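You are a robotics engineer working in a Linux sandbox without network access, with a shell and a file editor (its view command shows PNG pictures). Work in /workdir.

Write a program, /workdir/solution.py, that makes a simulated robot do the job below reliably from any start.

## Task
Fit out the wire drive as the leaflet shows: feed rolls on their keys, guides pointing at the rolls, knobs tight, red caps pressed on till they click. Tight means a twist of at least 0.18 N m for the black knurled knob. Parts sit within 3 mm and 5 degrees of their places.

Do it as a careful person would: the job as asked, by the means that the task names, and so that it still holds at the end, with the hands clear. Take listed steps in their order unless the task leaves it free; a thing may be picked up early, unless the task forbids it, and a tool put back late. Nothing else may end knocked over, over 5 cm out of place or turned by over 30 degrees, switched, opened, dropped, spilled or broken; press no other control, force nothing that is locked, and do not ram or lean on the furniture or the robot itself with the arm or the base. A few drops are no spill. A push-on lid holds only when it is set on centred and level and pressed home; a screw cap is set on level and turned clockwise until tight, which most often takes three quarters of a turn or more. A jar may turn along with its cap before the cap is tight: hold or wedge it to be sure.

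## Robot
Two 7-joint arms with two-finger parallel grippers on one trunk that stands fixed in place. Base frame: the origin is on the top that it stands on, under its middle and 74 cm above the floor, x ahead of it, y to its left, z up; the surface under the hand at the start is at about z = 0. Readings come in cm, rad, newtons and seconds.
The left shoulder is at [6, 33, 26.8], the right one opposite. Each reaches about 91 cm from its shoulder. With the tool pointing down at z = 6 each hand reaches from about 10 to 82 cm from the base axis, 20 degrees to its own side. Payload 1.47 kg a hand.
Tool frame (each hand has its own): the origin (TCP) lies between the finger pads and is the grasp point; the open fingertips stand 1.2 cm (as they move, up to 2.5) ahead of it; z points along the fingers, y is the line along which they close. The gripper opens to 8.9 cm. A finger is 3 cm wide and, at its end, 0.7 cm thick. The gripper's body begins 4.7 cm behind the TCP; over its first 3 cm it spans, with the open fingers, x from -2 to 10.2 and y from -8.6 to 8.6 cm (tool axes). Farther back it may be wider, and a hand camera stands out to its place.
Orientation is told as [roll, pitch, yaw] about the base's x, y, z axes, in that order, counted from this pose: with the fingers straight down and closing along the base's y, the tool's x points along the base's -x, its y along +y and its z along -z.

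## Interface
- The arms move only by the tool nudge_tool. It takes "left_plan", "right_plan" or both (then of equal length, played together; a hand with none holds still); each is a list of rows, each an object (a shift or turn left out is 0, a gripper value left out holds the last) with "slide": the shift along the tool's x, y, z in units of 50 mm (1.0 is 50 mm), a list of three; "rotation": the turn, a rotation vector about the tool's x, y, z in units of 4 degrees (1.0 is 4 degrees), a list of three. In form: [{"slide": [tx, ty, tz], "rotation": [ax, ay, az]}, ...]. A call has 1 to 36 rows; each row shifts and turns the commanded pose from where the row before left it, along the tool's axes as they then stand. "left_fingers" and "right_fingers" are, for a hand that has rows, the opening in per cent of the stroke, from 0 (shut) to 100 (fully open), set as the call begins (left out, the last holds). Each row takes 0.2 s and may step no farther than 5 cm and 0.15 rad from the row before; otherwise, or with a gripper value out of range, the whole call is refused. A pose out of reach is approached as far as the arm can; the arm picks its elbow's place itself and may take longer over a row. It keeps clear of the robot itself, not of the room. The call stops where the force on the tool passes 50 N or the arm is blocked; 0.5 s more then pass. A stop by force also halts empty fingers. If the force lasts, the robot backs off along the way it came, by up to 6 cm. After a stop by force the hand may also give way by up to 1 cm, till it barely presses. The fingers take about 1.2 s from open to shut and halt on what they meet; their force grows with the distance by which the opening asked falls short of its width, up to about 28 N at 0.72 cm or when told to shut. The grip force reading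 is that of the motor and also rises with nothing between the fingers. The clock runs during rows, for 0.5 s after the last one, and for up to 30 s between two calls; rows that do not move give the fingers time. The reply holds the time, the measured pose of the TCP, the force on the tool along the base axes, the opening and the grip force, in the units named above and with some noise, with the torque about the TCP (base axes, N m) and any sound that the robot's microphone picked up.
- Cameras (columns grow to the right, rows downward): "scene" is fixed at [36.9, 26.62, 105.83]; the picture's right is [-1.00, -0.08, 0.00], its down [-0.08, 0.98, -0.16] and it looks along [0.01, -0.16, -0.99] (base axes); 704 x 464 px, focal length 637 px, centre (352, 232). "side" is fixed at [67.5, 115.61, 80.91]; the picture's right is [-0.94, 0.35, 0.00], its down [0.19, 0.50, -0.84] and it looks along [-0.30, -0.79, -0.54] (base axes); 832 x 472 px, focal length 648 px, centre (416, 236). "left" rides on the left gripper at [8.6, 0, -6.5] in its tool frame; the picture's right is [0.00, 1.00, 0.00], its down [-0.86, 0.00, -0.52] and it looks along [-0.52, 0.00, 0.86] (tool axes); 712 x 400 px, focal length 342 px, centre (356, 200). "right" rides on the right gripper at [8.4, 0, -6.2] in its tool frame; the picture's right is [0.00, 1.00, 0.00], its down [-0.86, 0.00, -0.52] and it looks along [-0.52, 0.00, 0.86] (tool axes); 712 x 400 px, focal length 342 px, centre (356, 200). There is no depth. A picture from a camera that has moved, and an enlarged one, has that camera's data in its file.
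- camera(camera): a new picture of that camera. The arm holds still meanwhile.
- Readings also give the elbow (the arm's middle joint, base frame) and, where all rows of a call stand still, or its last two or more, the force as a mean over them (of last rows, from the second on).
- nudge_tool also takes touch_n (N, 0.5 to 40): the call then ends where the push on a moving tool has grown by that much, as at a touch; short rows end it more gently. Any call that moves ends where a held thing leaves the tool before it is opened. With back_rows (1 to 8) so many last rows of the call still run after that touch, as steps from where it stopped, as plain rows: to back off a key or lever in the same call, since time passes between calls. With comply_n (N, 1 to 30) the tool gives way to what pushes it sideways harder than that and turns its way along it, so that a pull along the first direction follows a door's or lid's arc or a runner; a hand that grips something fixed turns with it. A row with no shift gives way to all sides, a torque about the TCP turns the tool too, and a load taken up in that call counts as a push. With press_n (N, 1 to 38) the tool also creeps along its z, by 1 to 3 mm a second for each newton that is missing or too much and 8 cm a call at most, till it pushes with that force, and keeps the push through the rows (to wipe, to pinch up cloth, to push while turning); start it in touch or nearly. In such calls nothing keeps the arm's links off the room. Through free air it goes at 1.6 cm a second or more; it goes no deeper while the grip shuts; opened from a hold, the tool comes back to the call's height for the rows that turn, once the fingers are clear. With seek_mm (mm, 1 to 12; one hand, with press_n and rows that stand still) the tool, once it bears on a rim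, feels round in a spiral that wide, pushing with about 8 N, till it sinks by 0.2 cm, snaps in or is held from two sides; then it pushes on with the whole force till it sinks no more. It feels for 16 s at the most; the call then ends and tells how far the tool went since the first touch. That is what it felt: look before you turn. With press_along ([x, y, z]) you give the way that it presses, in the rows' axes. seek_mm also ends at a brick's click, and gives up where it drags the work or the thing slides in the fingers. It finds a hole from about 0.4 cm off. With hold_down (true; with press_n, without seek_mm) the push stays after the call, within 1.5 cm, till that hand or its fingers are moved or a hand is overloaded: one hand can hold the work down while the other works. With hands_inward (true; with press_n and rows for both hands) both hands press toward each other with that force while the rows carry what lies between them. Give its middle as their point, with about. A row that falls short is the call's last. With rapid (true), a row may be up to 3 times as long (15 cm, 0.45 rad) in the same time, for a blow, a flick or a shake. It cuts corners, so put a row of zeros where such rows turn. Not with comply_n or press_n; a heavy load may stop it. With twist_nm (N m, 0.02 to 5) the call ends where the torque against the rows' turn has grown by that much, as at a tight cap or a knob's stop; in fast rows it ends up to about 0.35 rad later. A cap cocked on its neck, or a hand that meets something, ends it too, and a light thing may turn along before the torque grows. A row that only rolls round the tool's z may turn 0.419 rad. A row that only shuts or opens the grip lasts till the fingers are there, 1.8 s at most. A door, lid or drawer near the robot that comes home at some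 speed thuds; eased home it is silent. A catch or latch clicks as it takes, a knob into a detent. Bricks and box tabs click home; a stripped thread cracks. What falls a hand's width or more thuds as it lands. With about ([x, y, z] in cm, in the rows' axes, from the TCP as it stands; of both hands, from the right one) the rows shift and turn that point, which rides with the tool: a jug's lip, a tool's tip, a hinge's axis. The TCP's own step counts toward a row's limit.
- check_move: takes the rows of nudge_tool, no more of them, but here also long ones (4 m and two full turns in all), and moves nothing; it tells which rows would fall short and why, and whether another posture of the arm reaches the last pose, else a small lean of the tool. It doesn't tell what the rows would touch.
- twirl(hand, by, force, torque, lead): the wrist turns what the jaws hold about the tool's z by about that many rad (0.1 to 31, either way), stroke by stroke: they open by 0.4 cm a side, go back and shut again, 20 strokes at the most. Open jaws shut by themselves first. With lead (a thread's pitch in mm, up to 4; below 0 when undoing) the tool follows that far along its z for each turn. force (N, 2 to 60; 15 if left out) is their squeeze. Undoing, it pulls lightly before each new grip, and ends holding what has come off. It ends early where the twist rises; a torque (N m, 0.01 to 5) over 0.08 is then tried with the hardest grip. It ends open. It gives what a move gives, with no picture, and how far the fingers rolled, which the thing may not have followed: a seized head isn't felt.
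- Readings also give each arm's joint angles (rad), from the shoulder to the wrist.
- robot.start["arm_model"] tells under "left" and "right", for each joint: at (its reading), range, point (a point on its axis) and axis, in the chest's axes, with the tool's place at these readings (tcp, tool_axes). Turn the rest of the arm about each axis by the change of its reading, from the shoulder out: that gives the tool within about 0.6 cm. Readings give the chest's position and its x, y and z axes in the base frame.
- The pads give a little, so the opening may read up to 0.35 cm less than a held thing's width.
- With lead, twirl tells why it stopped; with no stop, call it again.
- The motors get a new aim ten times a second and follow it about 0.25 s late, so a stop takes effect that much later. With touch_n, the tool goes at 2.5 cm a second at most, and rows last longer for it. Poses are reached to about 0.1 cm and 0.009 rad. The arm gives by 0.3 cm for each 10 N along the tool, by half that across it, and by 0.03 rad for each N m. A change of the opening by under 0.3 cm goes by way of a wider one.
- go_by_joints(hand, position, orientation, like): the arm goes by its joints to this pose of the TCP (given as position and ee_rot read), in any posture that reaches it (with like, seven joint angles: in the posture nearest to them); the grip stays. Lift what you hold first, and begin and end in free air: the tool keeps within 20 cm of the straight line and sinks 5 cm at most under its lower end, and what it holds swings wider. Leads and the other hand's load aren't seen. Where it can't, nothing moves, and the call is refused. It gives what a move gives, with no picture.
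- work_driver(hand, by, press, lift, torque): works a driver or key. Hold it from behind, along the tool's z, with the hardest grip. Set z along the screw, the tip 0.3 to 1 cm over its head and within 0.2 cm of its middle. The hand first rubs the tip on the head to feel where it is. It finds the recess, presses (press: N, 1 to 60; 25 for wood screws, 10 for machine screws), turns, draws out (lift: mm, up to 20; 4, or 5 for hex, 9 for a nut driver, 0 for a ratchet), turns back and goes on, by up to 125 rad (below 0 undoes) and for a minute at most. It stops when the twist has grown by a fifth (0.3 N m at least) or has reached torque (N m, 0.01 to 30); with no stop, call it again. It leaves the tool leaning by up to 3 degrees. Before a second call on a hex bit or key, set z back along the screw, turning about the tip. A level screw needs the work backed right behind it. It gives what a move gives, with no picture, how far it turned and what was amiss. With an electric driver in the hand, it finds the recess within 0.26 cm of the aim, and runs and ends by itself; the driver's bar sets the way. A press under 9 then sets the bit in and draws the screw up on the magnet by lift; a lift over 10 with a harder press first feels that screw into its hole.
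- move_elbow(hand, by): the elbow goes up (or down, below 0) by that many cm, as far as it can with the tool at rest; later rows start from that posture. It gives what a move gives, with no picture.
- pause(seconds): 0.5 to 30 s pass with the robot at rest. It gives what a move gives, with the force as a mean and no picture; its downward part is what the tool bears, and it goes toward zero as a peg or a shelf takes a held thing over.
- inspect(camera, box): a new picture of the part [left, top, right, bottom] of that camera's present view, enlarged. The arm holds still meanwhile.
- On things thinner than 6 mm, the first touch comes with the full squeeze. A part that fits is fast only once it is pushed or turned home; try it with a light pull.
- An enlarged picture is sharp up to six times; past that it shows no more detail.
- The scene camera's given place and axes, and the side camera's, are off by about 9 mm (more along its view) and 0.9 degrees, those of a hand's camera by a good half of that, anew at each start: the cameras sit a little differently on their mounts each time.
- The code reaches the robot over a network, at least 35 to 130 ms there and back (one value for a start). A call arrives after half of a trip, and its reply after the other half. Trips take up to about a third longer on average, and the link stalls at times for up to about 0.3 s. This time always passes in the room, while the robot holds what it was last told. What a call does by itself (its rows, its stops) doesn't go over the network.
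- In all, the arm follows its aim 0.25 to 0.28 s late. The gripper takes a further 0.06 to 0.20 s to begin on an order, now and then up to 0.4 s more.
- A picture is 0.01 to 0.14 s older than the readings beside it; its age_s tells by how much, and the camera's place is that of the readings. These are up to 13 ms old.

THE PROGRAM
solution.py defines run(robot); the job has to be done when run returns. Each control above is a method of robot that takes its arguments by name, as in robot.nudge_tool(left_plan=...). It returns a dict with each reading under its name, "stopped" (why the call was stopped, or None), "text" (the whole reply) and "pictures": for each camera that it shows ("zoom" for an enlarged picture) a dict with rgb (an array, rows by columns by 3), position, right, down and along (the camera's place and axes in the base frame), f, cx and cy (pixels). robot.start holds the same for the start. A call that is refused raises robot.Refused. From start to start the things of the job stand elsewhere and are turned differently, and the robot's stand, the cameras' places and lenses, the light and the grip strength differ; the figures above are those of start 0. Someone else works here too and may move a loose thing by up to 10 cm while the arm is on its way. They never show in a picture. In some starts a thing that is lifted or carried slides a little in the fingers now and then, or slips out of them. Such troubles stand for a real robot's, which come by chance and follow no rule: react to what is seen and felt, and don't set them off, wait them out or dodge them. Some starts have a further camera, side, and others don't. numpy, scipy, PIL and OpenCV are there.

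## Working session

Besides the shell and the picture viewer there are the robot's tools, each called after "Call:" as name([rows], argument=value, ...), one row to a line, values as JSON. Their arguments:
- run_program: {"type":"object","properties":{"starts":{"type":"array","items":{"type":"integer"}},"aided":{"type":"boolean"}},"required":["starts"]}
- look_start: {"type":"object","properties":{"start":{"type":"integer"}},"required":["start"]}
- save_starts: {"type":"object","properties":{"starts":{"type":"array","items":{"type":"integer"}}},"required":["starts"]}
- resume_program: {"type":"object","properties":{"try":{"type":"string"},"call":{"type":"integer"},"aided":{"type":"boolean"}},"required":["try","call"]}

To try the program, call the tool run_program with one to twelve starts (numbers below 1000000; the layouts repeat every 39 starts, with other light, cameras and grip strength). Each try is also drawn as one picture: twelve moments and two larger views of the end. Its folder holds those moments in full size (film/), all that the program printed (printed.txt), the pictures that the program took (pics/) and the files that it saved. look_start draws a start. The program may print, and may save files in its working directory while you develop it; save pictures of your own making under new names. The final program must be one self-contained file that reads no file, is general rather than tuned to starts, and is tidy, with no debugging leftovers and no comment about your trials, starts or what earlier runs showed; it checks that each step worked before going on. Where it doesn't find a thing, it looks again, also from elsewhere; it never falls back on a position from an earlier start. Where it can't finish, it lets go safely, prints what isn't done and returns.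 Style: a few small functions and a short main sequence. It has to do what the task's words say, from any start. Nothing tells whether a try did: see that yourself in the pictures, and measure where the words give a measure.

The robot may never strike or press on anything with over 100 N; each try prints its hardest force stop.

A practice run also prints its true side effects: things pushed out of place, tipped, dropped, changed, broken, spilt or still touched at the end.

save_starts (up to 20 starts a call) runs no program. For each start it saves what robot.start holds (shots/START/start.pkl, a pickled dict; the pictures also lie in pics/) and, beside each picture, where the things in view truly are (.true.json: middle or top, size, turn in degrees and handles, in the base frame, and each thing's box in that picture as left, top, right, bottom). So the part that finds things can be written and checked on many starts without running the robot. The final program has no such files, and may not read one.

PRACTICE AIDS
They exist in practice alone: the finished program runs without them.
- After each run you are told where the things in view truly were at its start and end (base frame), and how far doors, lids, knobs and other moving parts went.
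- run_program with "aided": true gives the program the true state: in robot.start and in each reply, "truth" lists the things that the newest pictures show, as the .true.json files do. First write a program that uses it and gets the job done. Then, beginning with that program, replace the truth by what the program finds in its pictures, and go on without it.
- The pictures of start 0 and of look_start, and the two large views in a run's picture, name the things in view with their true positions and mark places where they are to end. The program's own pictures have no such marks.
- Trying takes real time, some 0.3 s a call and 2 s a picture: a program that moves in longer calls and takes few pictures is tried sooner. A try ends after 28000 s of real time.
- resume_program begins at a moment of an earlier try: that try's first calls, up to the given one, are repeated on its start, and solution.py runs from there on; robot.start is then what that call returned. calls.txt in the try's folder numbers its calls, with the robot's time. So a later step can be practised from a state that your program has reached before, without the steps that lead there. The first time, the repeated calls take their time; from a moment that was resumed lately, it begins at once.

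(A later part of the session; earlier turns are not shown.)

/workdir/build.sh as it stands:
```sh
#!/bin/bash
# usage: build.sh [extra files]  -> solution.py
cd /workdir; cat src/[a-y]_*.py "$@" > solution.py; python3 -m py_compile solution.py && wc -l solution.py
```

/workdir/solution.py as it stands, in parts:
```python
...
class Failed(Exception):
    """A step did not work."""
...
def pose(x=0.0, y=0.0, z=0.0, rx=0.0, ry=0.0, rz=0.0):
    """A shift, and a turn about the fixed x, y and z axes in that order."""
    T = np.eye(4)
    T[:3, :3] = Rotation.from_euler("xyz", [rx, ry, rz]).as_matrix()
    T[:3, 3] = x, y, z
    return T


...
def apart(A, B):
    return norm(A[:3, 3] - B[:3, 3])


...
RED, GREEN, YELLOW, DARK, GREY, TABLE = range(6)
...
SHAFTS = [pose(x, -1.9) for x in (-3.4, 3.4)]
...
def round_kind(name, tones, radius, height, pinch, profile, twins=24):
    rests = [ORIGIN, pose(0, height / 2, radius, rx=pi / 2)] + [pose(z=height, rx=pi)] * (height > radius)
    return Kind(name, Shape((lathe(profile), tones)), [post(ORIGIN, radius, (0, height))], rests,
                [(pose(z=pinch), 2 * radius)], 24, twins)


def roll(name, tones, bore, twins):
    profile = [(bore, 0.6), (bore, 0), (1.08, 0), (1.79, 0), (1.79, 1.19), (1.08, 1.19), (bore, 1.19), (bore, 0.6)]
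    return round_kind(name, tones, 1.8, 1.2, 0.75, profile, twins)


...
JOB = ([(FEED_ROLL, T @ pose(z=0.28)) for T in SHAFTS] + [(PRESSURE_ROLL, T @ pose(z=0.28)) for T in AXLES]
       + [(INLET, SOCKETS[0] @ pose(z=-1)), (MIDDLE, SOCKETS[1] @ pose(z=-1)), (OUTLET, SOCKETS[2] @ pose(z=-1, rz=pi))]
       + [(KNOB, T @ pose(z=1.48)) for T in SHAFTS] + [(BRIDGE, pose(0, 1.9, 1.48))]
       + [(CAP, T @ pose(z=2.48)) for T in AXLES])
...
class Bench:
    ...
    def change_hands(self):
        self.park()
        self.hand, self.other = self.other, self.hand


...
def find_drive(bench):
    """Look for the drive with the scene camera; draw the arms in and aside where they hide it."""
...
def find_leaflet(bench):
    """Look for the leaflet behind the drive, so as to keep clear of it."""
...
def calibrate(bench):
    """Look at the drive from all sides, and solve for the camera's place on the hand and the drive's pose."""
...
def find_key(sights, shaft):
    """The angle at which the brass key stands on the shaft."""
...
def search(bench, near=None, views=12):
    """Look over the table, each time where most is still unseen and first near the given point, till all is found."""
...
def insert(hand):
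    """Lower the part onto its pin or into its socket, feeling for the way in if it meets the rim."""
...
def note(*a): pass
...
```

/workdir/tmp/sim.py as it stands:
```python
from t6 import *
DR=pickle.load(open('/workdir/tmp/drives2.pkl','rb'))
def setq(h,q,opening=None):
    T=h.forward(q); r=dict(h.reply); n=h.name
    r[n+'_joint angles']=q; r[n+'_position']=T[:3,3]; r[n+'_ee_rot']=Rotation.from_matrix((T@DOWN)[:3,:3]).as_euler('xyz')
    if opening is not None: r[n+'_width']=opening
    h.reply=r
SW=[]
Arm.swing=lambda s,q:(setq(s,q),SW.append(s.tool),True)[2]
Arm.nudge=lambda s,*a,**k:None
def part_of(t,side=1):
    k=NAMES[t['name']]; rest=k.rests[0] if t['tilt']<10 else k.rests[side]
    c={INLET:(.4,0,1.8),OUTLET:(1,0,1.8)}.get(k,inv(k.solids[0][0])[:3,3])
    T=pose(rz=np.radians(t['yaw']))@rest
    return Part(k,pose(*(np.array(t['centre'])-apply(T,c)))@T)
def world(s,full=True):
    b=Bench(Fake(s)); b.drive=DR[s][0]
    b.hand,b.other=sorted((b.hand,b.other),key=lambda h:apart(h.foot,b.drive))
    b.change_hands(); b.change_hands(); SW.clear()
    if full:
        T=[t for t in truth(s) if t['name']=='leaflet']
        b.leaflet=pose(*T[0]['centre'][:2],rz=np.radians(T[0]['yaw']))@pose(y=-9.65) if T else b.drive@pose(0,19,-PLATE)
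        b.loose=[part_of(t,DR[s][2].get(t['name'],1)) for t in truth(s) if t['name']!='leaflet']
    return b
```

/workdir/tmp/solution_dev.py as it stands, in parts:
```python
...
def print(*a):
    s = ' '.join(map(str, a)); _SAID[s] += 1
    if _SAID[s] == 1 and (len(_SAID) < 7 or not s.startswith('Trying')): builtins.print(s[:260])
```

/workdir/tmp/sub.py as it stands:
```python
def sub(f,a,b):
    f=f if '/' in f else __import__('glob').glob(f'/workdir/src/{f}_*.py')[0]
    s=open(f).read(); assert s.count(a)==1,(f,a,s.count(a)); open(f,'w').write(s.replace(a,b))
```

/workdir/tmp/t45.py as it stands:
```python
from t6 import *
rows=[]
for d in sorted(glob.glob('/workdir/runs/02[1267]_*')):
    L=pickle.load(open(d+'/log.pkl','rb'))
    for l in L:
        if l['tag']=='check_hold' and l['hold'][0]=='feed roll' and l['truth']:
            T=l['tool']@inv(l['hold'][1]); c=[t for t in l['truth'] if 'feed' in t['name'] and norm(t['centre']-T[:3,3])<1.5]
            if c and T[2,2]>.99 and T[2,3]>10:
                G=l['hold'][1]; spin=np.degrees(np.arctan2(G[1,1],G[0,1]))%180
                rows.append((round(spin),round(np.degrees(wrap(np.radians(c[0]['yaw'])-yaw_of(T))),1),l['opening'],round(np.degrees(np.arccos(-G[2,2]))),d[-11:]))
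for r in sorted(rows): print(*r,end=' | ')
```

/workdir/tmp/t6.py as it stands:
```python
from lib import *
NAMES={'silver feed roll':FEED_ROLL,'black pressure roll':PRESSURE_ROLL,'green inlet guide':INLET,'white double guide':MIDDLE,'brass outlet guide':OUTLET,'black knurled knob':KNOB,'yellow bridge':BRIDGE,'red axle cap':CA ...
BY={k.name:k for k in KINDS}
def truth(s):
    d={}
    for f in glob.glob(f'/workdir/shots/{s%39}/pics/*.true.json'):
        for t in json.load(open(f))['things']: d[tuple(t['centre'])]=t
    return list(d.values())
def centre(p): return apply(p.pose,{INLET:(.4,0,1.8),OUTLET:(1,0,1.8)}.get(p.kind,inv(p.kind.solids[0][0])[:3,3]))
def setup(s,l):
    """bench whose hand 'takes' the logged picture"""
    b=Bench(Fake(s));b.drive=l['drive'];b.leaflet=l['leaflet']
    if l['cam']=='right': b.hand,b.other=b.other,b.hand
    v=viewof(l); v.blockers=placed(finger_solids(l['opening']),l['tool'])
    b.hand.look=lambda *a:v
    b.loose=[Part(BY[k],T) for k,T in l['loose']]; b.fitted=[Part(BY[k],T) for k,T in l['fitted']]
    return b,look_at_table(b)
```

```bash
cd /workdir/tmp; sed -i 's/np.arccos(-G\[2,2\])/np.arccos(min(1,-G[2,2]))/' t45.py; python3 t45.py
```

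```text
0 -0.2 3.55 0 026_start24 | 0 0.1 3.51 0 /021_start8 | 15 -0.9 3.68 0 022_start50 | 15 0.6 3.68 0 027_start22 | 15 0.9 3.67 0 027_start13 | 30 -0.4 3.57 0 022_start59 | 30 -0.1 3.57 0 021_start13 | 45 -1.2 3.67 0 /027_start7 | 45 -1.0 3.68 0 027_start28 | 45 -0.7 3.66 0 022_start54 | 45 -0.3 3.69 0 027_start27 | 45 -0.2 3.68 0 /026_start9 | 45 -0.1 3.67 0 027_start29 | 45 0.0 3.7 0 022_start64 | 45 0.8 3.7 0 027_start21 | 45 1.1 3.69 0 022_start72 | 45 1.9 3.66 0 022_start51 | 45 3.9 3.67 0 /021_start8 | 60 -1.7 3.59 45 022_start58 | 60 -1.0 3.58 0 021_start10 | 60 -0.3 3.54 0 021_start31 | 60 -0.3 3.55 30 /021_start5 | 60 -0.2 3.55 0 021_start18 | 60 -0.2 3.55 0 022_start53 | 60 -0.2 3.56 0 026_start39 | 60 -0.1 3.56 0 027_start39 | 60 -0.0 3.57 0 027_start28 | 60 0.1 3.56 0 /026_start3 | 60 0.1 3.58 0 021_start18 | 60 0.9 3.57 0 021_start30 | 60 1.9 3.61 0 022_start53 | 60 2.1 3.61 0 021_start31 | 60 15.9 3.58 0 022_start39 | 75 -1.0 3.66 0 022_start50 | 75 -1.0 3.69 0 /026_start7 | 75 -0.8 3.66 0 027_start34 | 75 -0.3 3.66 0 /026_start6 | 75 -0.2 3.68 0 /027_start4 | 75 -0.1 3.67 0 022_start40 | 75 -0.0 3.65 0 /027_start4 | 75 0.2 3.65 0 /021_start2 | 75 0.2 3.69 0 026_start64 | 75 0.7 3.69 0 /026_start9 | 75 0.8 3.66 0 027_start27 | 75 2.9 3.68 0 /021_start2 | 90 -2.1 3.62 0 022_start59 | 90 -0.7 3.56 14 027_start29 | 90 -0.3 3.56 0 021_start30 | 90 -0.1 3.55 0 026_start64 | 90 0.0 3.56 0 027_start64 | 90 0.1 3.54 30 027_start32 | 105 -6.2 3.69 0 027_start34 | 105 -5.1 3.68 0 022_start58 | 105 -0.5 3.7 0 /026_start7 | 105 -0.1 3.67 0 026_start26 | 105 0.9 3.68 0 022_start54 | 120 -0.2 3.54 0 027_start64 | 120 -0.2 3.57 14 026_start23 | 120 0.1 3.59 0 026_start24 | 135 -6.0 3.65 60 027_start13 | 135 -4.8 3.67 0 022_start39 | 135 -4.1 3.69 14 021_start10 | 135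 -1.2 3.66 0 026_start26 | 135 -1.0 3.69 0 /021_start5 | 135 -0.8 3.65 0 022_start40 | 135 -0.8 3.68 30 021_start13 | 135 -0.2 3.67 30 026_start22 | 135 -0.2 3.68 0 022_start55 | 135 -0.0 3.65 0 027_start21 | 135 0.0 3.66 0 022_start72 | 135 -0.0 3.67 0 027_start32 | 135 0.7 3.69 0 026_start39 | 135 0.8 3.7 0 027_start39 | 135 0.9 3.69 0 022_start64 | 135 1.0 3.68 0 022_start39 | 135 4.6 3.68 30 027_start22 | 165 -1.1 3.65 0 022_start51 | 165 -1.0 3.7 0 026_start23 | 165 -0.9 3.66 0 027_start34 | 165 -0.9 3.67 0 022_start56 | 165 -0.9 3.68 60 022_start56 | 165 -0.4 3.68 0 022_start55 | 165 0.1 3.69 0 /026_start3 | 165 0.8 3.67 0 /026_start6 | 165 1.1 3.71 0 /027_start7 | 180 -1.5 3.6 0 026_start22 | 
```

```bash
cd /workdir; export OMP_NUM_THREADS=1; python3 - <<'E'
import sys; sys.path.insert(0,'tmp')
from sub import sub
sub('f','''def round_kind(name, tones, radius, height, pinch, profile, twins=24):''','''def round_kind(name, tones, radius, height, pinch, profile, spins=24, twins=24):''')
sub('f','''[(pose(z=pinch), 2 * radius)], 24, twins)''','''[(pose(z=pinch), 2 * radius)], spins, twins)''')
sub('f','''def roll(name, tones, bore, twins):''','''def roll(name, tones, bore, **turns):''')
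sub('f','''0.75, profile, twins)''','''0.75, profile, **turns)''')
sub('f','''roll("feed roll", GREY, 0.76, 1)''','''roll("feed roll", GREY, 0.76, spins=12, twins=1)''')
sub('f','''YELLOW, YELLOW], 0.56, 24)''','''YELLOW, YELLOW], 0.56)''')
sub('j','''def prepare(bench):
    """Find the drive, its keys, the leaflet and the parts; returns each part's goal in the leaflet's order."""
    bench.drive = find_drive(bench)
    bench.hand, bench.other = sorted((bench.hand, bench.other), key=lambda hand: apart(hand.foot, bench.drive))
    for _ in range(2):
        bench.change_hands()
        sights = calibrate(bench)
    keys = [find_key(sights, shaft) for shaft in SHAFTS]
    note("keys", np.degrees(keys), bench.drive)
    bench.leaflet = find_leaflet(bench)
    search(bench)
    return [(kind, bench.drive @ seat @ pose(rz=key)) for (kind, seat), key in zip_longest(JOB, keys, fillvalue=0)]
''','''def survey(bench):
    """Find the drive, its keys and the leaflet; returns each part's goal in the leaflet's order."""
    bench.drive = find_drive(bench)
    bench.hand, bench.other = sorted((bench.hand, bench.other), key=lambda hand: apart(hand.foot, bench.drive))
    for _ in range(2):
        bench.change_hands()
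        sights = calibrate(bench)
    keys = [find_key(sights, shaft) for shaft in SHAFTS]
    note("keys", np.degrees(keys), bench.drive)
    bench.leaflet = find_leaflet(bench)
    return [(kind, bench.drive @ seat @ pose(rz=key)) for (kind, seat), key in zip_longest(JOB, keys, fillvalue=0)]


def prepare(bench):
    """Survey the bench, afresh if that fails, and look for the parts; returns the steps."""
    for _ in range(3):
        try:
            steps = survey(bench)
            search(bench)
            return steps
        except Failed as failure:
            print(f"Looking again: {failure}.")
    raise Failed("the work could not be made out")
''')
E
cat > final.sh <<'E'
#!/bin/bash
cd /workdir; cat src/[a-y]_*.py | grep -v '^ *note(' > solution.py; python3 -m py_compile solution.py && wc -l solution.py; grep -n "note(\|true_near" solution.py; python3 -m pyflakes solution.py 2>/dev/null; awk 'length>120{print FILENAME": "FNR": "length}' solution.py
E
chmod +x final.sh; ./final.sh; cd tmp; time python3 t11.py 2>&1 | tail -40
```

```text
1709 solution.py
solution.py: 375: 121
solution.py: 537: 121
solution.py: 618: 122
solution.py: 739: 122
solution.py: 972: 121
solution.py: 1081: 121
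solution.py: 1103: 123
solution.py: 1171: 121
solution.py: 1285: 121
solution.py: 1371: 121
solution.py: 1420: 121
Still running in the background as job /tmp/bash_jobs.1000/b4662ffdf898 (pid 9903).
```

```bash
ps aux | grep t11 | head; cat /tmp/bash_jobs.1000/b4662ffdf898/stdout | tail -5
```

```text
agent    10219  0.0  0.0   4320  2648 ?        S    06:34   0:00 grep t11
solution.py: 1103: 123
solution.py: 1171: 121
solution.py: 1285: 121
solution.py: 1371: 121
solution.py: 1420: 121
```

```bash
cd /workdir; ./build.sh tmp/dev.py; cp -r src tmp/src_v7
```

```text
1788 solution.py
```

Call:
run_program(starts=[64,29,36,37,38,80,87,108,111,96,109,91], aided=true)

```text
start 64: the program ran to its end; ended at 1561 s after 511 calls; force stops 0; side effects: none; picture: runs/032_start64/film.png
truly, at the start (base frame, cm): silver feed roll middle [17.9, -18.0, 0.6], turned -18.0 degrees; black pressure roll middle [38.9, -13.0, 0.6], turned -116.0 degrees; silver feed roll middle [30.9, 6.3, 0.6], turned 66.0 degrees; black pressure roll middle [26.2, -6.6, 0.6], turned -61.0 degrees; yellow bridge middle [10.2, -16.5, 0.5], turned 95.0 degrees; green inlet guide middle [36.0, -32.2, 1.8], turned -107.0 degrees; white double guide middle [39.0, -48.2, 1.8], turned 7.0 degrees; brass outlet guide middle [34.5, -44.0, 2.0], turned 0.0 degrees; black knurled knob middle [15.7, -32.0, 1.3], turned 143.0 degrees; red axle cap middle [40.7, -23.4, 0.8], turned -51.0 degrees; black knurled knob middle [16.8, -49.6, 1.3], turned 42.0 degrees; red axle cap middle [28.3, -33.9, 0.8], turned -71.0 degrees; leaflet middle [55.9, -33.5, 13.3], turned -84.0 degrees
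truly, at the end (base frame, cm): silver feed roll middle [24.6, -23.4, 8.7], turned -116.0 degrees; black pressure roll middle [28.4, -16.6, 8.7], turned 169.0 degrees; silver feed roll middle [24.6, -16.6, 8.7], turned 180.0 degrees; black pressure roll middle [28.4, -23.4, 8.7], turned -136.0 degrees; yellow bridge middle [28.4, -20.0, 9.8], turned -90.0 degrees; green inlet guide middle [26.5, -12.6, 8.6], turned -89.0 degrees; white double guide middle [26.5, -20.0, 8.6], turned -90.0 degrees; brass outlet guide middle [26.5, -26.8, 8.6], turned 90.0 degrees; black knurled knob middle [24.6, -23.4, 10.6], turned -42.0 degrees; red axle cap middle [28.4, -16.6, 11.1], turned 23.0 degrees; black knurled knob middle [24.6, -16.6, 10.6], turned -25.0 degrees; red axle cap middle [28.4, -23.4, 11.1], turned 34.0 degrees
Trying again: there is no clear way for the left arm.
The drive is fitted out.
cpu 487 pictures 104 calls 504

start 29: the program ran to its end; ended at 1392 s after 484 calls; force stops 0; side effects: none; picture: runs/032_start29/film.png
truly, at the start (base frame, cm): silver feed roll middle [28.1, -5.9, 0.6], turned 0.0 degrees; black pressure roll middle [34.7, -10.0, 0.6], turned -92.0 degrees; silver feed roll middle [8.8, -14.9, 0.6], turned -153.0 degrees; black pressure roll middle [19.9, -13.1, 0.6], turned -100.0 degrees; yellow bridge middle [35.7, 1.9, 0.5], turned 17.0 degrees; green inlet guide middle [43.9, -45.3, 0.7], turned 52.0 degrees; white double guide middle [31.2, -52.4, 1.8], turned 81.0 degrees; brass outlet guide middle [42.2, -60.9, 1.8], turned -42.0 degrees; black knurled knob middle [21.3, -27.7, 1.3], turned 108.0 degrees; red axle cap middle [20.7, -35.6, 0.8], turned -27.0 degrees; black knurled knob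 middle [20.9, -43.7, 1.3], turned 163.0 degrees; red axle cap middle [43.3, -53.2, 0.8], turned 24.0 degrees; leaflet middle [57.8, -33.7, 13.3], turned -89.0 degrees
truly, at the end (base frame, cm): silver feed roll middle [29.6, -21.6, 8.7], turned -179.0 degrees; black pressure roll middle [33.4, -28.4, 8.7], turned 44.0 degrees; silver feed roll middle [29.6, -28.4, 8.7], turned -121.0 degrees; black pressure roll middle [33.4, -21.6, 8.7], turned -133.0 degrees; yellow bridge middle [33.4, -25.0, 9.8], turned -90.0 degrees; green inlet guide middle [31.5, -17.6, 8.6], turned -89.0 degrees; white double guide middle [31.5, -25.0, 8.6], turned -90.0 degrees; brass outlet guide middle [31.5, -31.8, 8.6], turned 90.0 degrees; black knurled knob middle [29.6, -28.4, 10.6], turned -149.0 degrees; red axle cap middle [33.4, -28.4, 11.1], turned -12.0 degrees; black knurled knob middle [29.6, -21.6, 10.6], turned 10.0 degrees; red axle cap middle [33.4, -21.6, 11.1], turned 128.0 degrees
The drive is fitted out.
cpu 592 pictures 99 calls 479

start 36: the program did not end by itself; ended at 11 s after 7 calls; force stops 0; side effects: none; picture: runs/032_start36/film.png
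truly, at the start (base frame, cm): silver feed roll middle [9.6, -15.2, 0.6], turned 118.0 degrees; black pressure roll middle [34.9, -5.8, 0.6], turned -110.0 degrees; silver feed roll middle [18.6, -6.4, 0.6], turned 44.0 degrees; black pressure roll middle [36.6, 3.1, 0.6], turned 82.0 degrees; yellow bridge middle [26.2, -7.2, 0.5], turned -87.0 degrees; green inlet guide middle [41.5, -35.0, 1.8], turned -175.0 degrees; white double guide middle [43.6, -43.4, 1.8], turned -30.0 degrees; brass outlet guide middle [39.5, -49.0, 2.0], turned 0.0 degrees; black knurled knob middle [19.3, -27.7, 1.3], turned -166.0 degrees; red axle cap middle [44.1, -29.6, 0.8], turned -117.0 degrees; black knurled knob middle [23.0, -47.9, 1.3], turned -156.0 degrees; red axle cap middle [34.2, -49.6, 0.8], turned -117.0 degrees; leaflet middle [60.8, -16.1, 13.3], turned -90.0 degrees
truly, at the end (base frame, cm): silver feed roll middle [9.6, -15.2, 0.6], turned 118.0 degrees; black pressure roll middle [34.9, -5.8, 0.6], turned -110.0 degrees; silver feed roll middle [18.6, -6.4, 0.6], turned 44.0 degrees; black pressure roll middle [36.6, 3.1, 0.6], turned 82.0 degrees; yellow bridge middle [26.2, -7.2, 0.5], turned -87.0 degrees; green inlet guide middle [41.5, -35.0, 1.8], turned -175.0 degrees; white double guide middle [43.6, -43.4, 1.8], turned -30.0 degrees; brass outlet guide middle [39.5, -49.0, 2.0], turned 0.0 degrees; black knurled knob middle [19.3, -27.7, 1.3], turned -166.0 degrees; red axle cap middle [44.1, -29.6, 0.8], turned -117.0 degrees; black knurled knob middle [23.0, -47.9, 1.3], turned -156.0 degrees; red axle cap middle [34.2, -49.6, 0.8], turned -117.0 degrees; leaflet middle [60.8, -16.1, 13.3], turned -90.0 degrees

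start 37: the program did not end by itself; ended at 11 s after 7 calls; force stops 0; side effects: none; picture: runs/032_start37/film.png
truly, at the start (base frame, cm): silver feed roll middle [37.7, -0.9, 0.6], turned -135.0 degrees; black pressure roll middle [46.4, 2.5, 0.6], turned -174.0 degrees; silver feed roll middle [16.8, 3.9, 0.6], turned -158.0 degrees; black pressure roll middle [43.5, 9.7, 0.6], turned -128.0 degrees; yellow bridge middle [28.1, 12.2, 0.5], turned 172.0 degrees; green inlet guide middle [39.0, -31.3, 1.8], turned -94.0 degrees; white double guide middle [47.1, -39.4, 1.8], turned -172.0 degrees; brass outlet guide middle [35.0, -50.7, 1.8], turned -26.0 degrees; black knurled knob middle [18.3, -38.1, 1.3], turned -65.0 degrees; red axle cap middle [23.9, -34.8, 0.8], turned -167.0 degrees; black knurled knob middle [32.3, -42.5, 1.3], turned 96.0 degrees; red axle cap middle [40.0, -51.8, 0.8], turned 109.0 degrees; leaflet middle [63.4, -19.1, 13.3], turned -90.0 degrees
truly, at the end (base frame, cm): silver feed roll middle [37.7, -0.9, 0.6], turned -135.0 degrees; black pressure roll middle [46.4, 2.5, 0.6], turned -174.0 degrees; silver feed roll middle [16.8, 3.9, 0.6], turned -158.0 degrees; black pressure roll middle [43.5, 9.7, 0.6], turned -128.0 degrees; yellow bridge middle [28.1, 12.2, 0.5], turned 172.0 degrees; green inlet guide middle [39.0, -31.3, 1.8], turned -94.0 degrees; white double guide middle [47.1, -39.4, 1.8], turned -172.0 degrees; brass outlet guide middle [35.0, -50.7, 1.8], turned -26.0 degrees; black knurled knob middle [18.3, -38.1, 1.3], turned -65.0 degrees; red axle cap middle [23.9, -34.8, 0.8], turned -167.0 degrees; black knurled knob middle [32.3, -42.5, 1.3], turned 96.0 degrees; red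 axle cap middle [40.0, -51.8, 0.8], turned 109.0 degrees; leaflet middle [63.4, -19.1, 13.3], turned -90.0 degrees

start 38: the program ran to its end; ended at 1221 s after 452 calls; force stops 0; side effects: none; picture: runs/032_start38/film.png
truly, at the start (base frame, cm): silver feed roll middle [10.7, -17.7, 0.6], turned -46.0 degrees; black pressure roll middle [43.4, -13.4, 0.6], turned -53.0 degrees; silver feed roll middle [30.7, -0.1, 0.6], turned 21.0 degrees; black pressure roll middle [24.3, -4.9, 0.6], turned -74.0 degrees; yellow bridge middle [17.6, -16.9, 0.5], turned 105.0 degrees; green inlet guide middle [44.3, -34.0, 1.8], turned 103.0 degrees; white double guide middle [38.5, -45.0, 2.0], turned 0.0 degrees; brass outlet guide middle [39.0, -53.5, 1.8], turned 139.0 degrees; black knurled knob middle [19.5, -39.1, 1.3], turned -142.0 degrees; red axle cap middle [27.1, -45.7, 0.8], turned -155.0 degrees; black knurled knob middle [21.3, -49.2, 1.3], turned 173.0 degrees; red axle cap middle [24.3, -56.6, 0.8], turned -116.0 degrees; leaflet middle [62.2, -33.0, 13.3], turned -86.0 degrees
truly, at the end (base frame, cm): silver feed roll middle [29.6, -28.4, 8.7], turned -119.0 degrees; black pressure roll middle [33.4, -21.6, 8.7], turned -9.0 degrees; silver feed roll middle [29.6, -21.6, 8.7], turned 180.0 degrees; black pressure roll middle [33.4, -28.4, 8.7], turned -119.0 degrees; yellow bridge middle [33.4, -25.0, 9.8], turned 90.0 degrees; green inlet guide middle [31.5, -17.6, 8.6], turned -89.0 degrees; white double guide middle [31.5, -25.0, 8.6], turned 90.0 degrees; brass outlet guide middle [31.5, -32.4, 9.8], turned 92.0 degrees; black knurled knob middle [29.6, -28.4, 10.6], turned -56.0 degrees; red axle cap middle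 [33.4, -28.4, 11.1], turned -139.0 degrees; black knurled knob middle [29.6, -21.6, 10.6], turned 18.0 degrees; red axle cap middle [33.4, -21.6, 11.1], turned 2.0 degrees
Trying again: the right arm did not arrive (stopped (right hand): the held thing left the tool; the commanded pose is now the measured one).
The drive is fitted out.
cpu 305 pictures 105 calls 451

start 80: the program ran to its end; ended at 3452 s after 1279 calls; force stops 0; side effects: none; picture: runs/032_start80/film.png
truly, at the start (base frame, cm): silver feed roll middle [18.8, -38.7, 0.6], turned -60.0 degrees; black pressure roll middle [24.6, -11.7, 0.6], turned -27.0 degrees; silver feed roll middle [18.0, -20.6, 0.6], turned -161.0 degrees; black pressure roll middle [10.4, -11.8, 0.6], turned -111.0 degrees; yellow bridge middle [16.6, -2.2, 0.5], turned 114.0 degrees; green inlet guide middle [44.3, -33.1, 0.7], turned 122.0 degrees; white double guide middle [60.7, -20.5, 1.8], turned -11.0 degrees; brass outlet guide middle [62.3, -28.1, 1.8], turned -109.0 degrees; black knurled knob middle [38.0, -43.8, 1.3], turned -45.0 degrees; red axle cap middle [34.0, -40.4, 0.8], turned -64.0 degrees; black knurled knob middle [49.8, -49.7, 1.3], turned 69.0 degrees; red axle cap middle [43.7, -37.0, 0.8], turned -132.0 degrees; leaflet middle [46.2, 3.3, 13.3], turned -54.0 degrees
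truly, at the end (base frame, cm): silver feed roll middle [33.9, -27.4, 8.7], turned -73.0 degrees; black pressure roll middle [31.8, -20.0, 8.7], turned 48.0 degrees; silver feed roll middle [29.1, -22.6, 8.7], turned -136.0 degrees; black pressure roll middle [36.6, -24.7, 8.7], turned -156.0 degrees; yellow bridge middle [16.6, -2.2, 0.5], turned 114.0 degrees; green inlet guide middle [44.3, -33.1, 0.7], turned 122.0 degrees; white double guide middle [60.7, -20.5, 1.8], turned -11.0 degrees; brass outlet guide middle [62.3, -28.1, 1.8], turned -109.0 degrees; black knurled knob middle [38.0, -43.8, 1.3], turned -45.0 degrees; red axle cap middle [34.0, -40.4, 0.8], turned -64.0 degrees; black knurled knob middle [49.8, -49.7, 1.3], turned 69.0 degrees; red axle cap middle [43.6, -37.1, 0.8], turned -132.0 degrees
Trying again: the green guide lies where the hands cannot get at it.
Trying again: the fingers did not get the green guide.
Trying again: the green guide is not where it was seen.
Stopped: the green guide could not be fitted. Not fitted: green guide, white guide, brass guide, knob, knob, bridge, cap, cap.
cpu 3933 pictures 365 calls 1272

start 87: the program ran to its end; ended at 1682 s after 594 calls; force stops 0; side effects: none; picture: runs/032_start87/film.png
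truly, at the start (base frame, cm): silver feed roll middle [17.4, -15.6, 0.6], turned 79.0 degrees; black pressure roll middle [13.2, -0.5, 0.6], turned -120.0 degrees; silver feed roll middle [-1.2, -13.8, 0.6], turned -30.0 degrees; black pressure roll middle [6.6, 10.1, 0.6], turned -173.0 degrees; yellow bridge middle [20.8, 13.2, 0.5], turned 168.0 degrees; green inlet guide middle [39.0, -13.2, 0.7], turned -124.0 degrees; white double guide middle [44.9, -18.7, 2.0], turned 45.0 degrees; brass outlet guide middle [35.0, -28.9, 1.8], turned -79.0 degrees; black knurled knob middle [31.5, -23.5, 1.3], turned 62.0 degrees; red axle cap middle [37.2, -10.1, 0.8], turned 153.0 degrees; black knurled knob middle [24.6, -32.7, 1.3], turned 124.0 degrees; red axle cap middle [44.8, -27.7, 0.8], turned -74.0 degrees; leaflet middle [53.4, 5.0, 13.3], turned -59.0 degrees
truly, at the end (base frame, cm): silver feed roll middle [22.0, -8.5, 8.7], turned -135.0 degrees; black pressure roll middle [24.7, -5.8, 8.7], turned -151.0 degrees; silver feed roll middle [26.8, -13.3, 8.7], turned -75.0 degrees; black pressure roll middle [29.6, -10.6, 8.7], turned 14.0 degrees; yellow bridge middle [27.2, -8.2, 9.8], turned 135.0 degrees; green inlet guide middle [20.6, -4.3, 8.6], turned -45.0 degrees; white double guide middle [25.8, -9.5, 8.6], turned -45.0 degrees; brass outlet guide middle [30.6, -14.3, 8.6], turned 135.0 degrees; black knurled knob middle [26.9, -13.3, 10.6], turned 72.0 degrees; red axle cap middle [24.7, -5.8, 11.1], turned 123.0 degrees; black knurled knob middle [22.1, -8.5, 10.6], turned -76.0 degrees; red axle cap middle [29.6, -10.6, 11.1], turned -44.0 degrees
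Trying again: the fingers did not get the pressure roll.
Trying again: the right arm did not arrive (stopped (right hand): the held thing left the tool; the commanded pose is now the measured one).
The drive is fitted out.
cpu 1307 pictures 122 calls 588

start 108: the program ran to its end; ended at 1312 s after 460 calls; force stops 0; side effects: none; picture: runs/032_start108/film.png
truly, at the start (base frame, cm): silver feed roll middle [38.8, 42.2, 0.6], turned -91.0 degrees; black pressure roll middle [50.0, 19.7, 0.6], turned 1.0 degrees; silver feed roll middle [51.2, 45.2, 0.6], turned -66.0 degrees; black pressure roll middle [48.9, 30.8, 0.6], turned -114.0 degrees; yellow bridge middle [22.1, 32.7, 0.5], turned 5.0 degrees; green inlet guide middle [46.8, 9.3, 1.8], turned 131.0 degrees; white double guide middle [25.7, 4.2, 1.8], turned -51.0 degrees; brass outlet guide middle [18.0, -7.5, 0.7], turned 86.0 degrees; black knurled knob middle [21.6, 17.1, 1.3], turned 122.0 degrees; red axle cap middle [34.8, 0.3, 0.8], turned -8.0 degrees; black knurled knob middle [16.4, 9.5, 1.3], turned -157.0 degrees; red axle cap middle [14.4, -2.2, 0.8], turned -99.0 degrees; leaflet middle [59.2, -3.5, 13.3], turned -140.0 degrees
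truly, at the end (base frame, cm): silver feed roll middle [33.9, 20.4, 8.7], turned 134.0 degrees; black pressure roll middle [36.6, 17.7, 8.7], turned 1.0 degrees; silver feed roll middle [29.1, 15.6, 8.7], turned -164.0 degrees; black pressure roll middle [31.8, 12.9, 8.7], turned -149.0 degrees; yellow bridge middle [34.2, 15.3, 9.8], turned -135.0 degrees; green inlet guide middle [38.1, 21.9, 8.6], turned -135.0 degrees; white double guide middle [32.9, 16.6, 8.6], turned 45.0 degrees; brass outlet guide middle [28.1, 11.8, 8.6], turned 45.0 degrees; black knurled knob middle [29.1, 15.6, 10.6], turned -80.0 degrees; red axle cap middle [36.6, 17.7, 11.1], turned 66.0 degrees; black knurled knob middle [33.9, 20.4, 10.6], turned 123.0 degrees; red axle cap middle [31.8, 12.9, 11.1], turned -54.0 degrees
The drive is fitted out.
cpu 537 pictures 98 calls 457

start 111: the program ran to its end; ended at 1325 s after 477 calls; force stops 0; side effects: none; picture: runs/032_start111/film.png
truly, at the start (base frame, cm): silver feed roll middle [21.0, -9.4, 0.6], turned -135.0 degrees; black pressure roll middle [35.4, -5.8, 0.6], turned -135.0 degrees; silver feed roll middle [25.2, 5.4, 0.6], turned 92.0 degrees; black pressure roll middle [25.9, -1.9, 0.6], turned 177.0 degrees; yellow bridge middle [37.2, 4.2, 0.5], turned -101.0 degrees; green inlet guide middle [40.9, -37.4, 0.7], turned 123.0 degrees; white double guide middle [38.5, -45.0, 2.0], turned 0.0 degrees; brass outlet guide middle [39.5, -49.0, 2.0], turned 0.0 degrees; black knurled knob middle [23.6, -33.5, 1.3], turned -87.0 degrees; red axle cap middle [27.0, -41.3, 0.8], turned -169.0 degrees; black knurled knob middle [8.3, -43.9, 1.3], turned -97.0 degrees; red axle cap middle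 [32.7, -41.5, 0.8], turned 133.0 degrees; leaflet middle [54.7, -20.3, 13.3], turned -89.0 degrees
truly, at the end (base frame, cm): silver feed roll middle [29.6, -21.6, 8.7], turned 178.0 degrees; black pressure roll middle [33.4, -28.4, 8.7], turned -135.0 degrees; silver feed roll middle [29.6, -28.4, 8.7], turned -118.0 degrees; black pressure roll middle [33.4, -21.6, 8.7], turned 176.0 degrees; yellow bridge middle [33.4, -25.0, 9.8], turned 90.0 degrees; green inlet guide middle [31.5, -17.6, 8.6], turned -90.0 degrees; white double guide middle [31.5, -25.0, 8.6], turned 90.0 degrees; brass outlet guide middle [31.5, -31.8, 8.6], turned 90.0 degrees; black knurled knob middle [29.6, -28.4, 10.6], turned -109.0 degrees; red axle cap middle [33.4, -28.4, 11.1], turned -138.0 degrees; black knurled knob middle [29.6, -21.6, 10.6], turned -114.0 degrees; red axle cap middle [33.4, -21.6, 11.1], turned -168.0 degrees
The drive is fitted out.
cpu 475 pictures 101 calls 476

start 96: the program ran to its end; ended at 1185 s after 431 calls; force stops 0; side effects: none; picture: runs/032_start96/film.png
truly, at the start (base frame, cm): silver feed roll middle [18.8, 40.1, 0.6], turned -161.0 degrees; black pressure roll middle [42.5, 21.2, 0.6], turned -77.0 degrees; silver feed roll middle [42.1, 44.2, 0.6], turned -123.0 degrees; black pressure roll middle [54.8, 35.5, 0.6], turned 38.0 degrees; yellow bridge middle [15.9, 30.5, 0.5], turned -119.0 degrees; green inlet guide middle [27.8, 10.2, 1.8], turned 48.0 degrees; white double guide middle [31.5, -4.4, 1.8], turned 100.0 degrees; brass outlet guide middle [21.6, 1.1, 2.0], turned -45.0 degrees; black knurled knob middle [17.7, 23.8, 1.3], turned -179.0 degrees; red axle cap middle [32.3, 6.3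, 0.8], turned -145.0 degrees; black knurled knob middle [8.4, 13.5, 1.3], turned 16.0 degrees; red axle cap middle [23.1, 13.8, 0.8], turned 9.0 degrees; leaflet middle [57.6, 10.4, 13.3], turned -129.0 degrees
truly, at the end (base frame, cm): silver feed roll middle [29.1, 22.6, 8.7], turned -163.0 degrees; black pressure roll middle [31.8, 19.9, 8.7], turned -91.0 degrees; silver feed roll middle [33.9, 27.5, 8.7], turned 134.0 degrees; black pressure roll middle [36.6, 24.8, 8.7], turned 38.0 degrees; yellow bridge middle [34.2, 22.4, 9.8], turned -135.0 degrees; green inlet guide middle [38.1, 28.9, 8.6], turned -135.0 degrees; white double guide middle [32.9, 23.7, 8.6], turned -135.0 degrees; brass outlet guide middle [28.1, 18.9, 8.6], turned 45.0 degrees; black knurled knob middle [33.9, 27.4, 10.6], turned 8.0 degrees; red axle cap middle [36.6, 24.8, 11.1], turned -25.0 degrees; black knurled knob middle [29.1, 22.6, 10.6], turned 159.0 degrees; red axle cap middle [31.8, 20.0, 11.2], turned 99.0 degrees
The drive is fitted out.
cpu 323 pictures 98 calls 427

start 109: the program ran to its end; ended at 1503 s after 539 calls; force stops 0; side effects: none; picture: runs/032_start109/film.png
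truly, at the start (base frame, cm): silver feed roll middle [12.5, -9.9, 0.6], turned -127.0 degrees; black pressure roll middle [25.9, 1.1, 0.6], turned 101.0 degrees; silver feed roll middle [-5.9, 6.0, 0.6], turned 99.0 degrees; black pressure roll middle [16.2, 6.8, 0.6], turned 36.0 degrees; yellow bridge middle [8.4, 11.8, 0.5], turned 0.0 degrees; green inlet guide middle [42.4, -15.6, 2.0], turned 45.0 degrees; white double guide middle [44.9, -18.7, 2.0], turned 45.0 degrees; brass outlet guide middle [49.6, -18.9, 1.8], turned -161.0 degrees; black knurled knob middle [23.2, -38.0, 1.3], turned 63.0 degrees; red axle cap middle [30.0, -29.7, 0.8], turned 120.0 degrees; black knurled knob middle [29.4, -22.6, 1.3], turned 88.0 degrees; red axle cap middle [37.2, -28.7, 0.8], turned -11.0 degrees; leaflet middle [47.1, 10.9, 13.3], turned -60.0 degrees
truly, at the end (base frame, cm): silver feed roll middle [22.1, -8.5, 8.7], turned -137.0 degrees; black pressure roll middle [29.5, -10.6, 8.7], turned 45.0 degrees; silver feed roll middle [26.9, -13.3, 8.7], turned -74.0 degrees; black pressure roll middle [24.8, -5.8, 8.7], turned -55.0 degrees; yellow bridge middle [27.2, -8.2, 9.8], turned -45.0 degrees; green inlet guide middle [20.6, -4.3, 8.6], turned -45.0 degrees; white double guide middle [25.8, -9.6, 8.6], turned -45.0 degrees; brass outlet guide middle [30.6, -14.4, 8.6], turned 135.0 degrees; black knurled knob middle [22.1, -8.5, 10.6], turned -122.0 degrees; red axle cap middle [29.6, -10.6, 11.1], turned 149.0 degrees; black knurled knob middle [26.9, -13.3, 10.6], turned 40.0 degrees; red axle cap middle [24.7, -5.8, 11.1], turned 94.0 degrees
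Trying again: the right arm does not take the posture that is needed.
The drive is fitted out.
cpu 486 pictures 94 calls 487

start 91: the program ran to its end; ended at 1613 s after 540 calls; force stops 0; side effects: none; picture: runs/032_start91/film.png
truly, at the start (base frame, cm): silver feed roll middle [9.9, -21.5, 0.6], turned -163.0 degrees; black pressure roll middle [38.9, -20.6, 0.6], turned -80.0 degrees; silver feed roll middle [6.8, -8.0, 0.6], turned 7.0 degrees; black pressure roll middle [36.1, -2.9, 0.6], turned -91.0 degrees; yellow bridge middle [27.2, 2.3, 0.5], turned -36.0 degrees; green inlet guide middle [37.3, -32.5, 1.8], turned 141.0 degrees; white double guide middle [34.7, -57.8, 1.8], turned -7.0 degrees; brass outlet guide middle [46.6, -51.1, 1.8], turned 148.0 degrees; black knurled knob middle [29.8, -42.6, 1.3], turned -44.0 degrees; red axle cap middle [22.2, -40.7, 0.8], turned 142.0 degrees; black knurled knob middle [12.1, -41.2, 1.3], turned -100.0 degrees; red axle cap middle [25.9, -59.9, 0.8], turned -132.0 degrees; leaflet middle [56.5, -25.4, 13.3], turned -100.0 degrees
truly, at the end (base frame, cm): silver feed roll middle [24.6, -28.4, 8.7], turned -116.0 degrees; black pressure roll middle [28.4, -21.6, 8.7], turned -179.0 degrees; silver feed roll middle [24.6, -21.6, 8.7], turned 179.0 degrees; black pressure roll middle [28.4, -28.4, 8.7], turned -106.0 degrees; yellow bridge middle [28.4, -25.0, 9.8], turned 90.0 degrees; green inlet guide middle [26.5, -17.6, 8.6], turned -90.0 degrees; white double guide middle [26.5, -25.0, 8.6], turned 90.0 degrees; brass outlet guide middle [26.5, -31.8, 8.6], turned 90.0 degrees; black knurled knob middle [24.6, -21.6, 10.6], turned 173.0 degrees; red axle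 cap middle [28.4, -28.4, 11.1], turned -174.0 degrees; black knurled knob middle [24.6, -28.4, 10.6], turned -115.0 degrees; red axle cap middle [28.4, -21.6, 11.2], turned 2.0 degrees
Trying again: the fingers did not get the bridge.
The drive is fitted out.
cpu 582 pictures 114 calls 535
```

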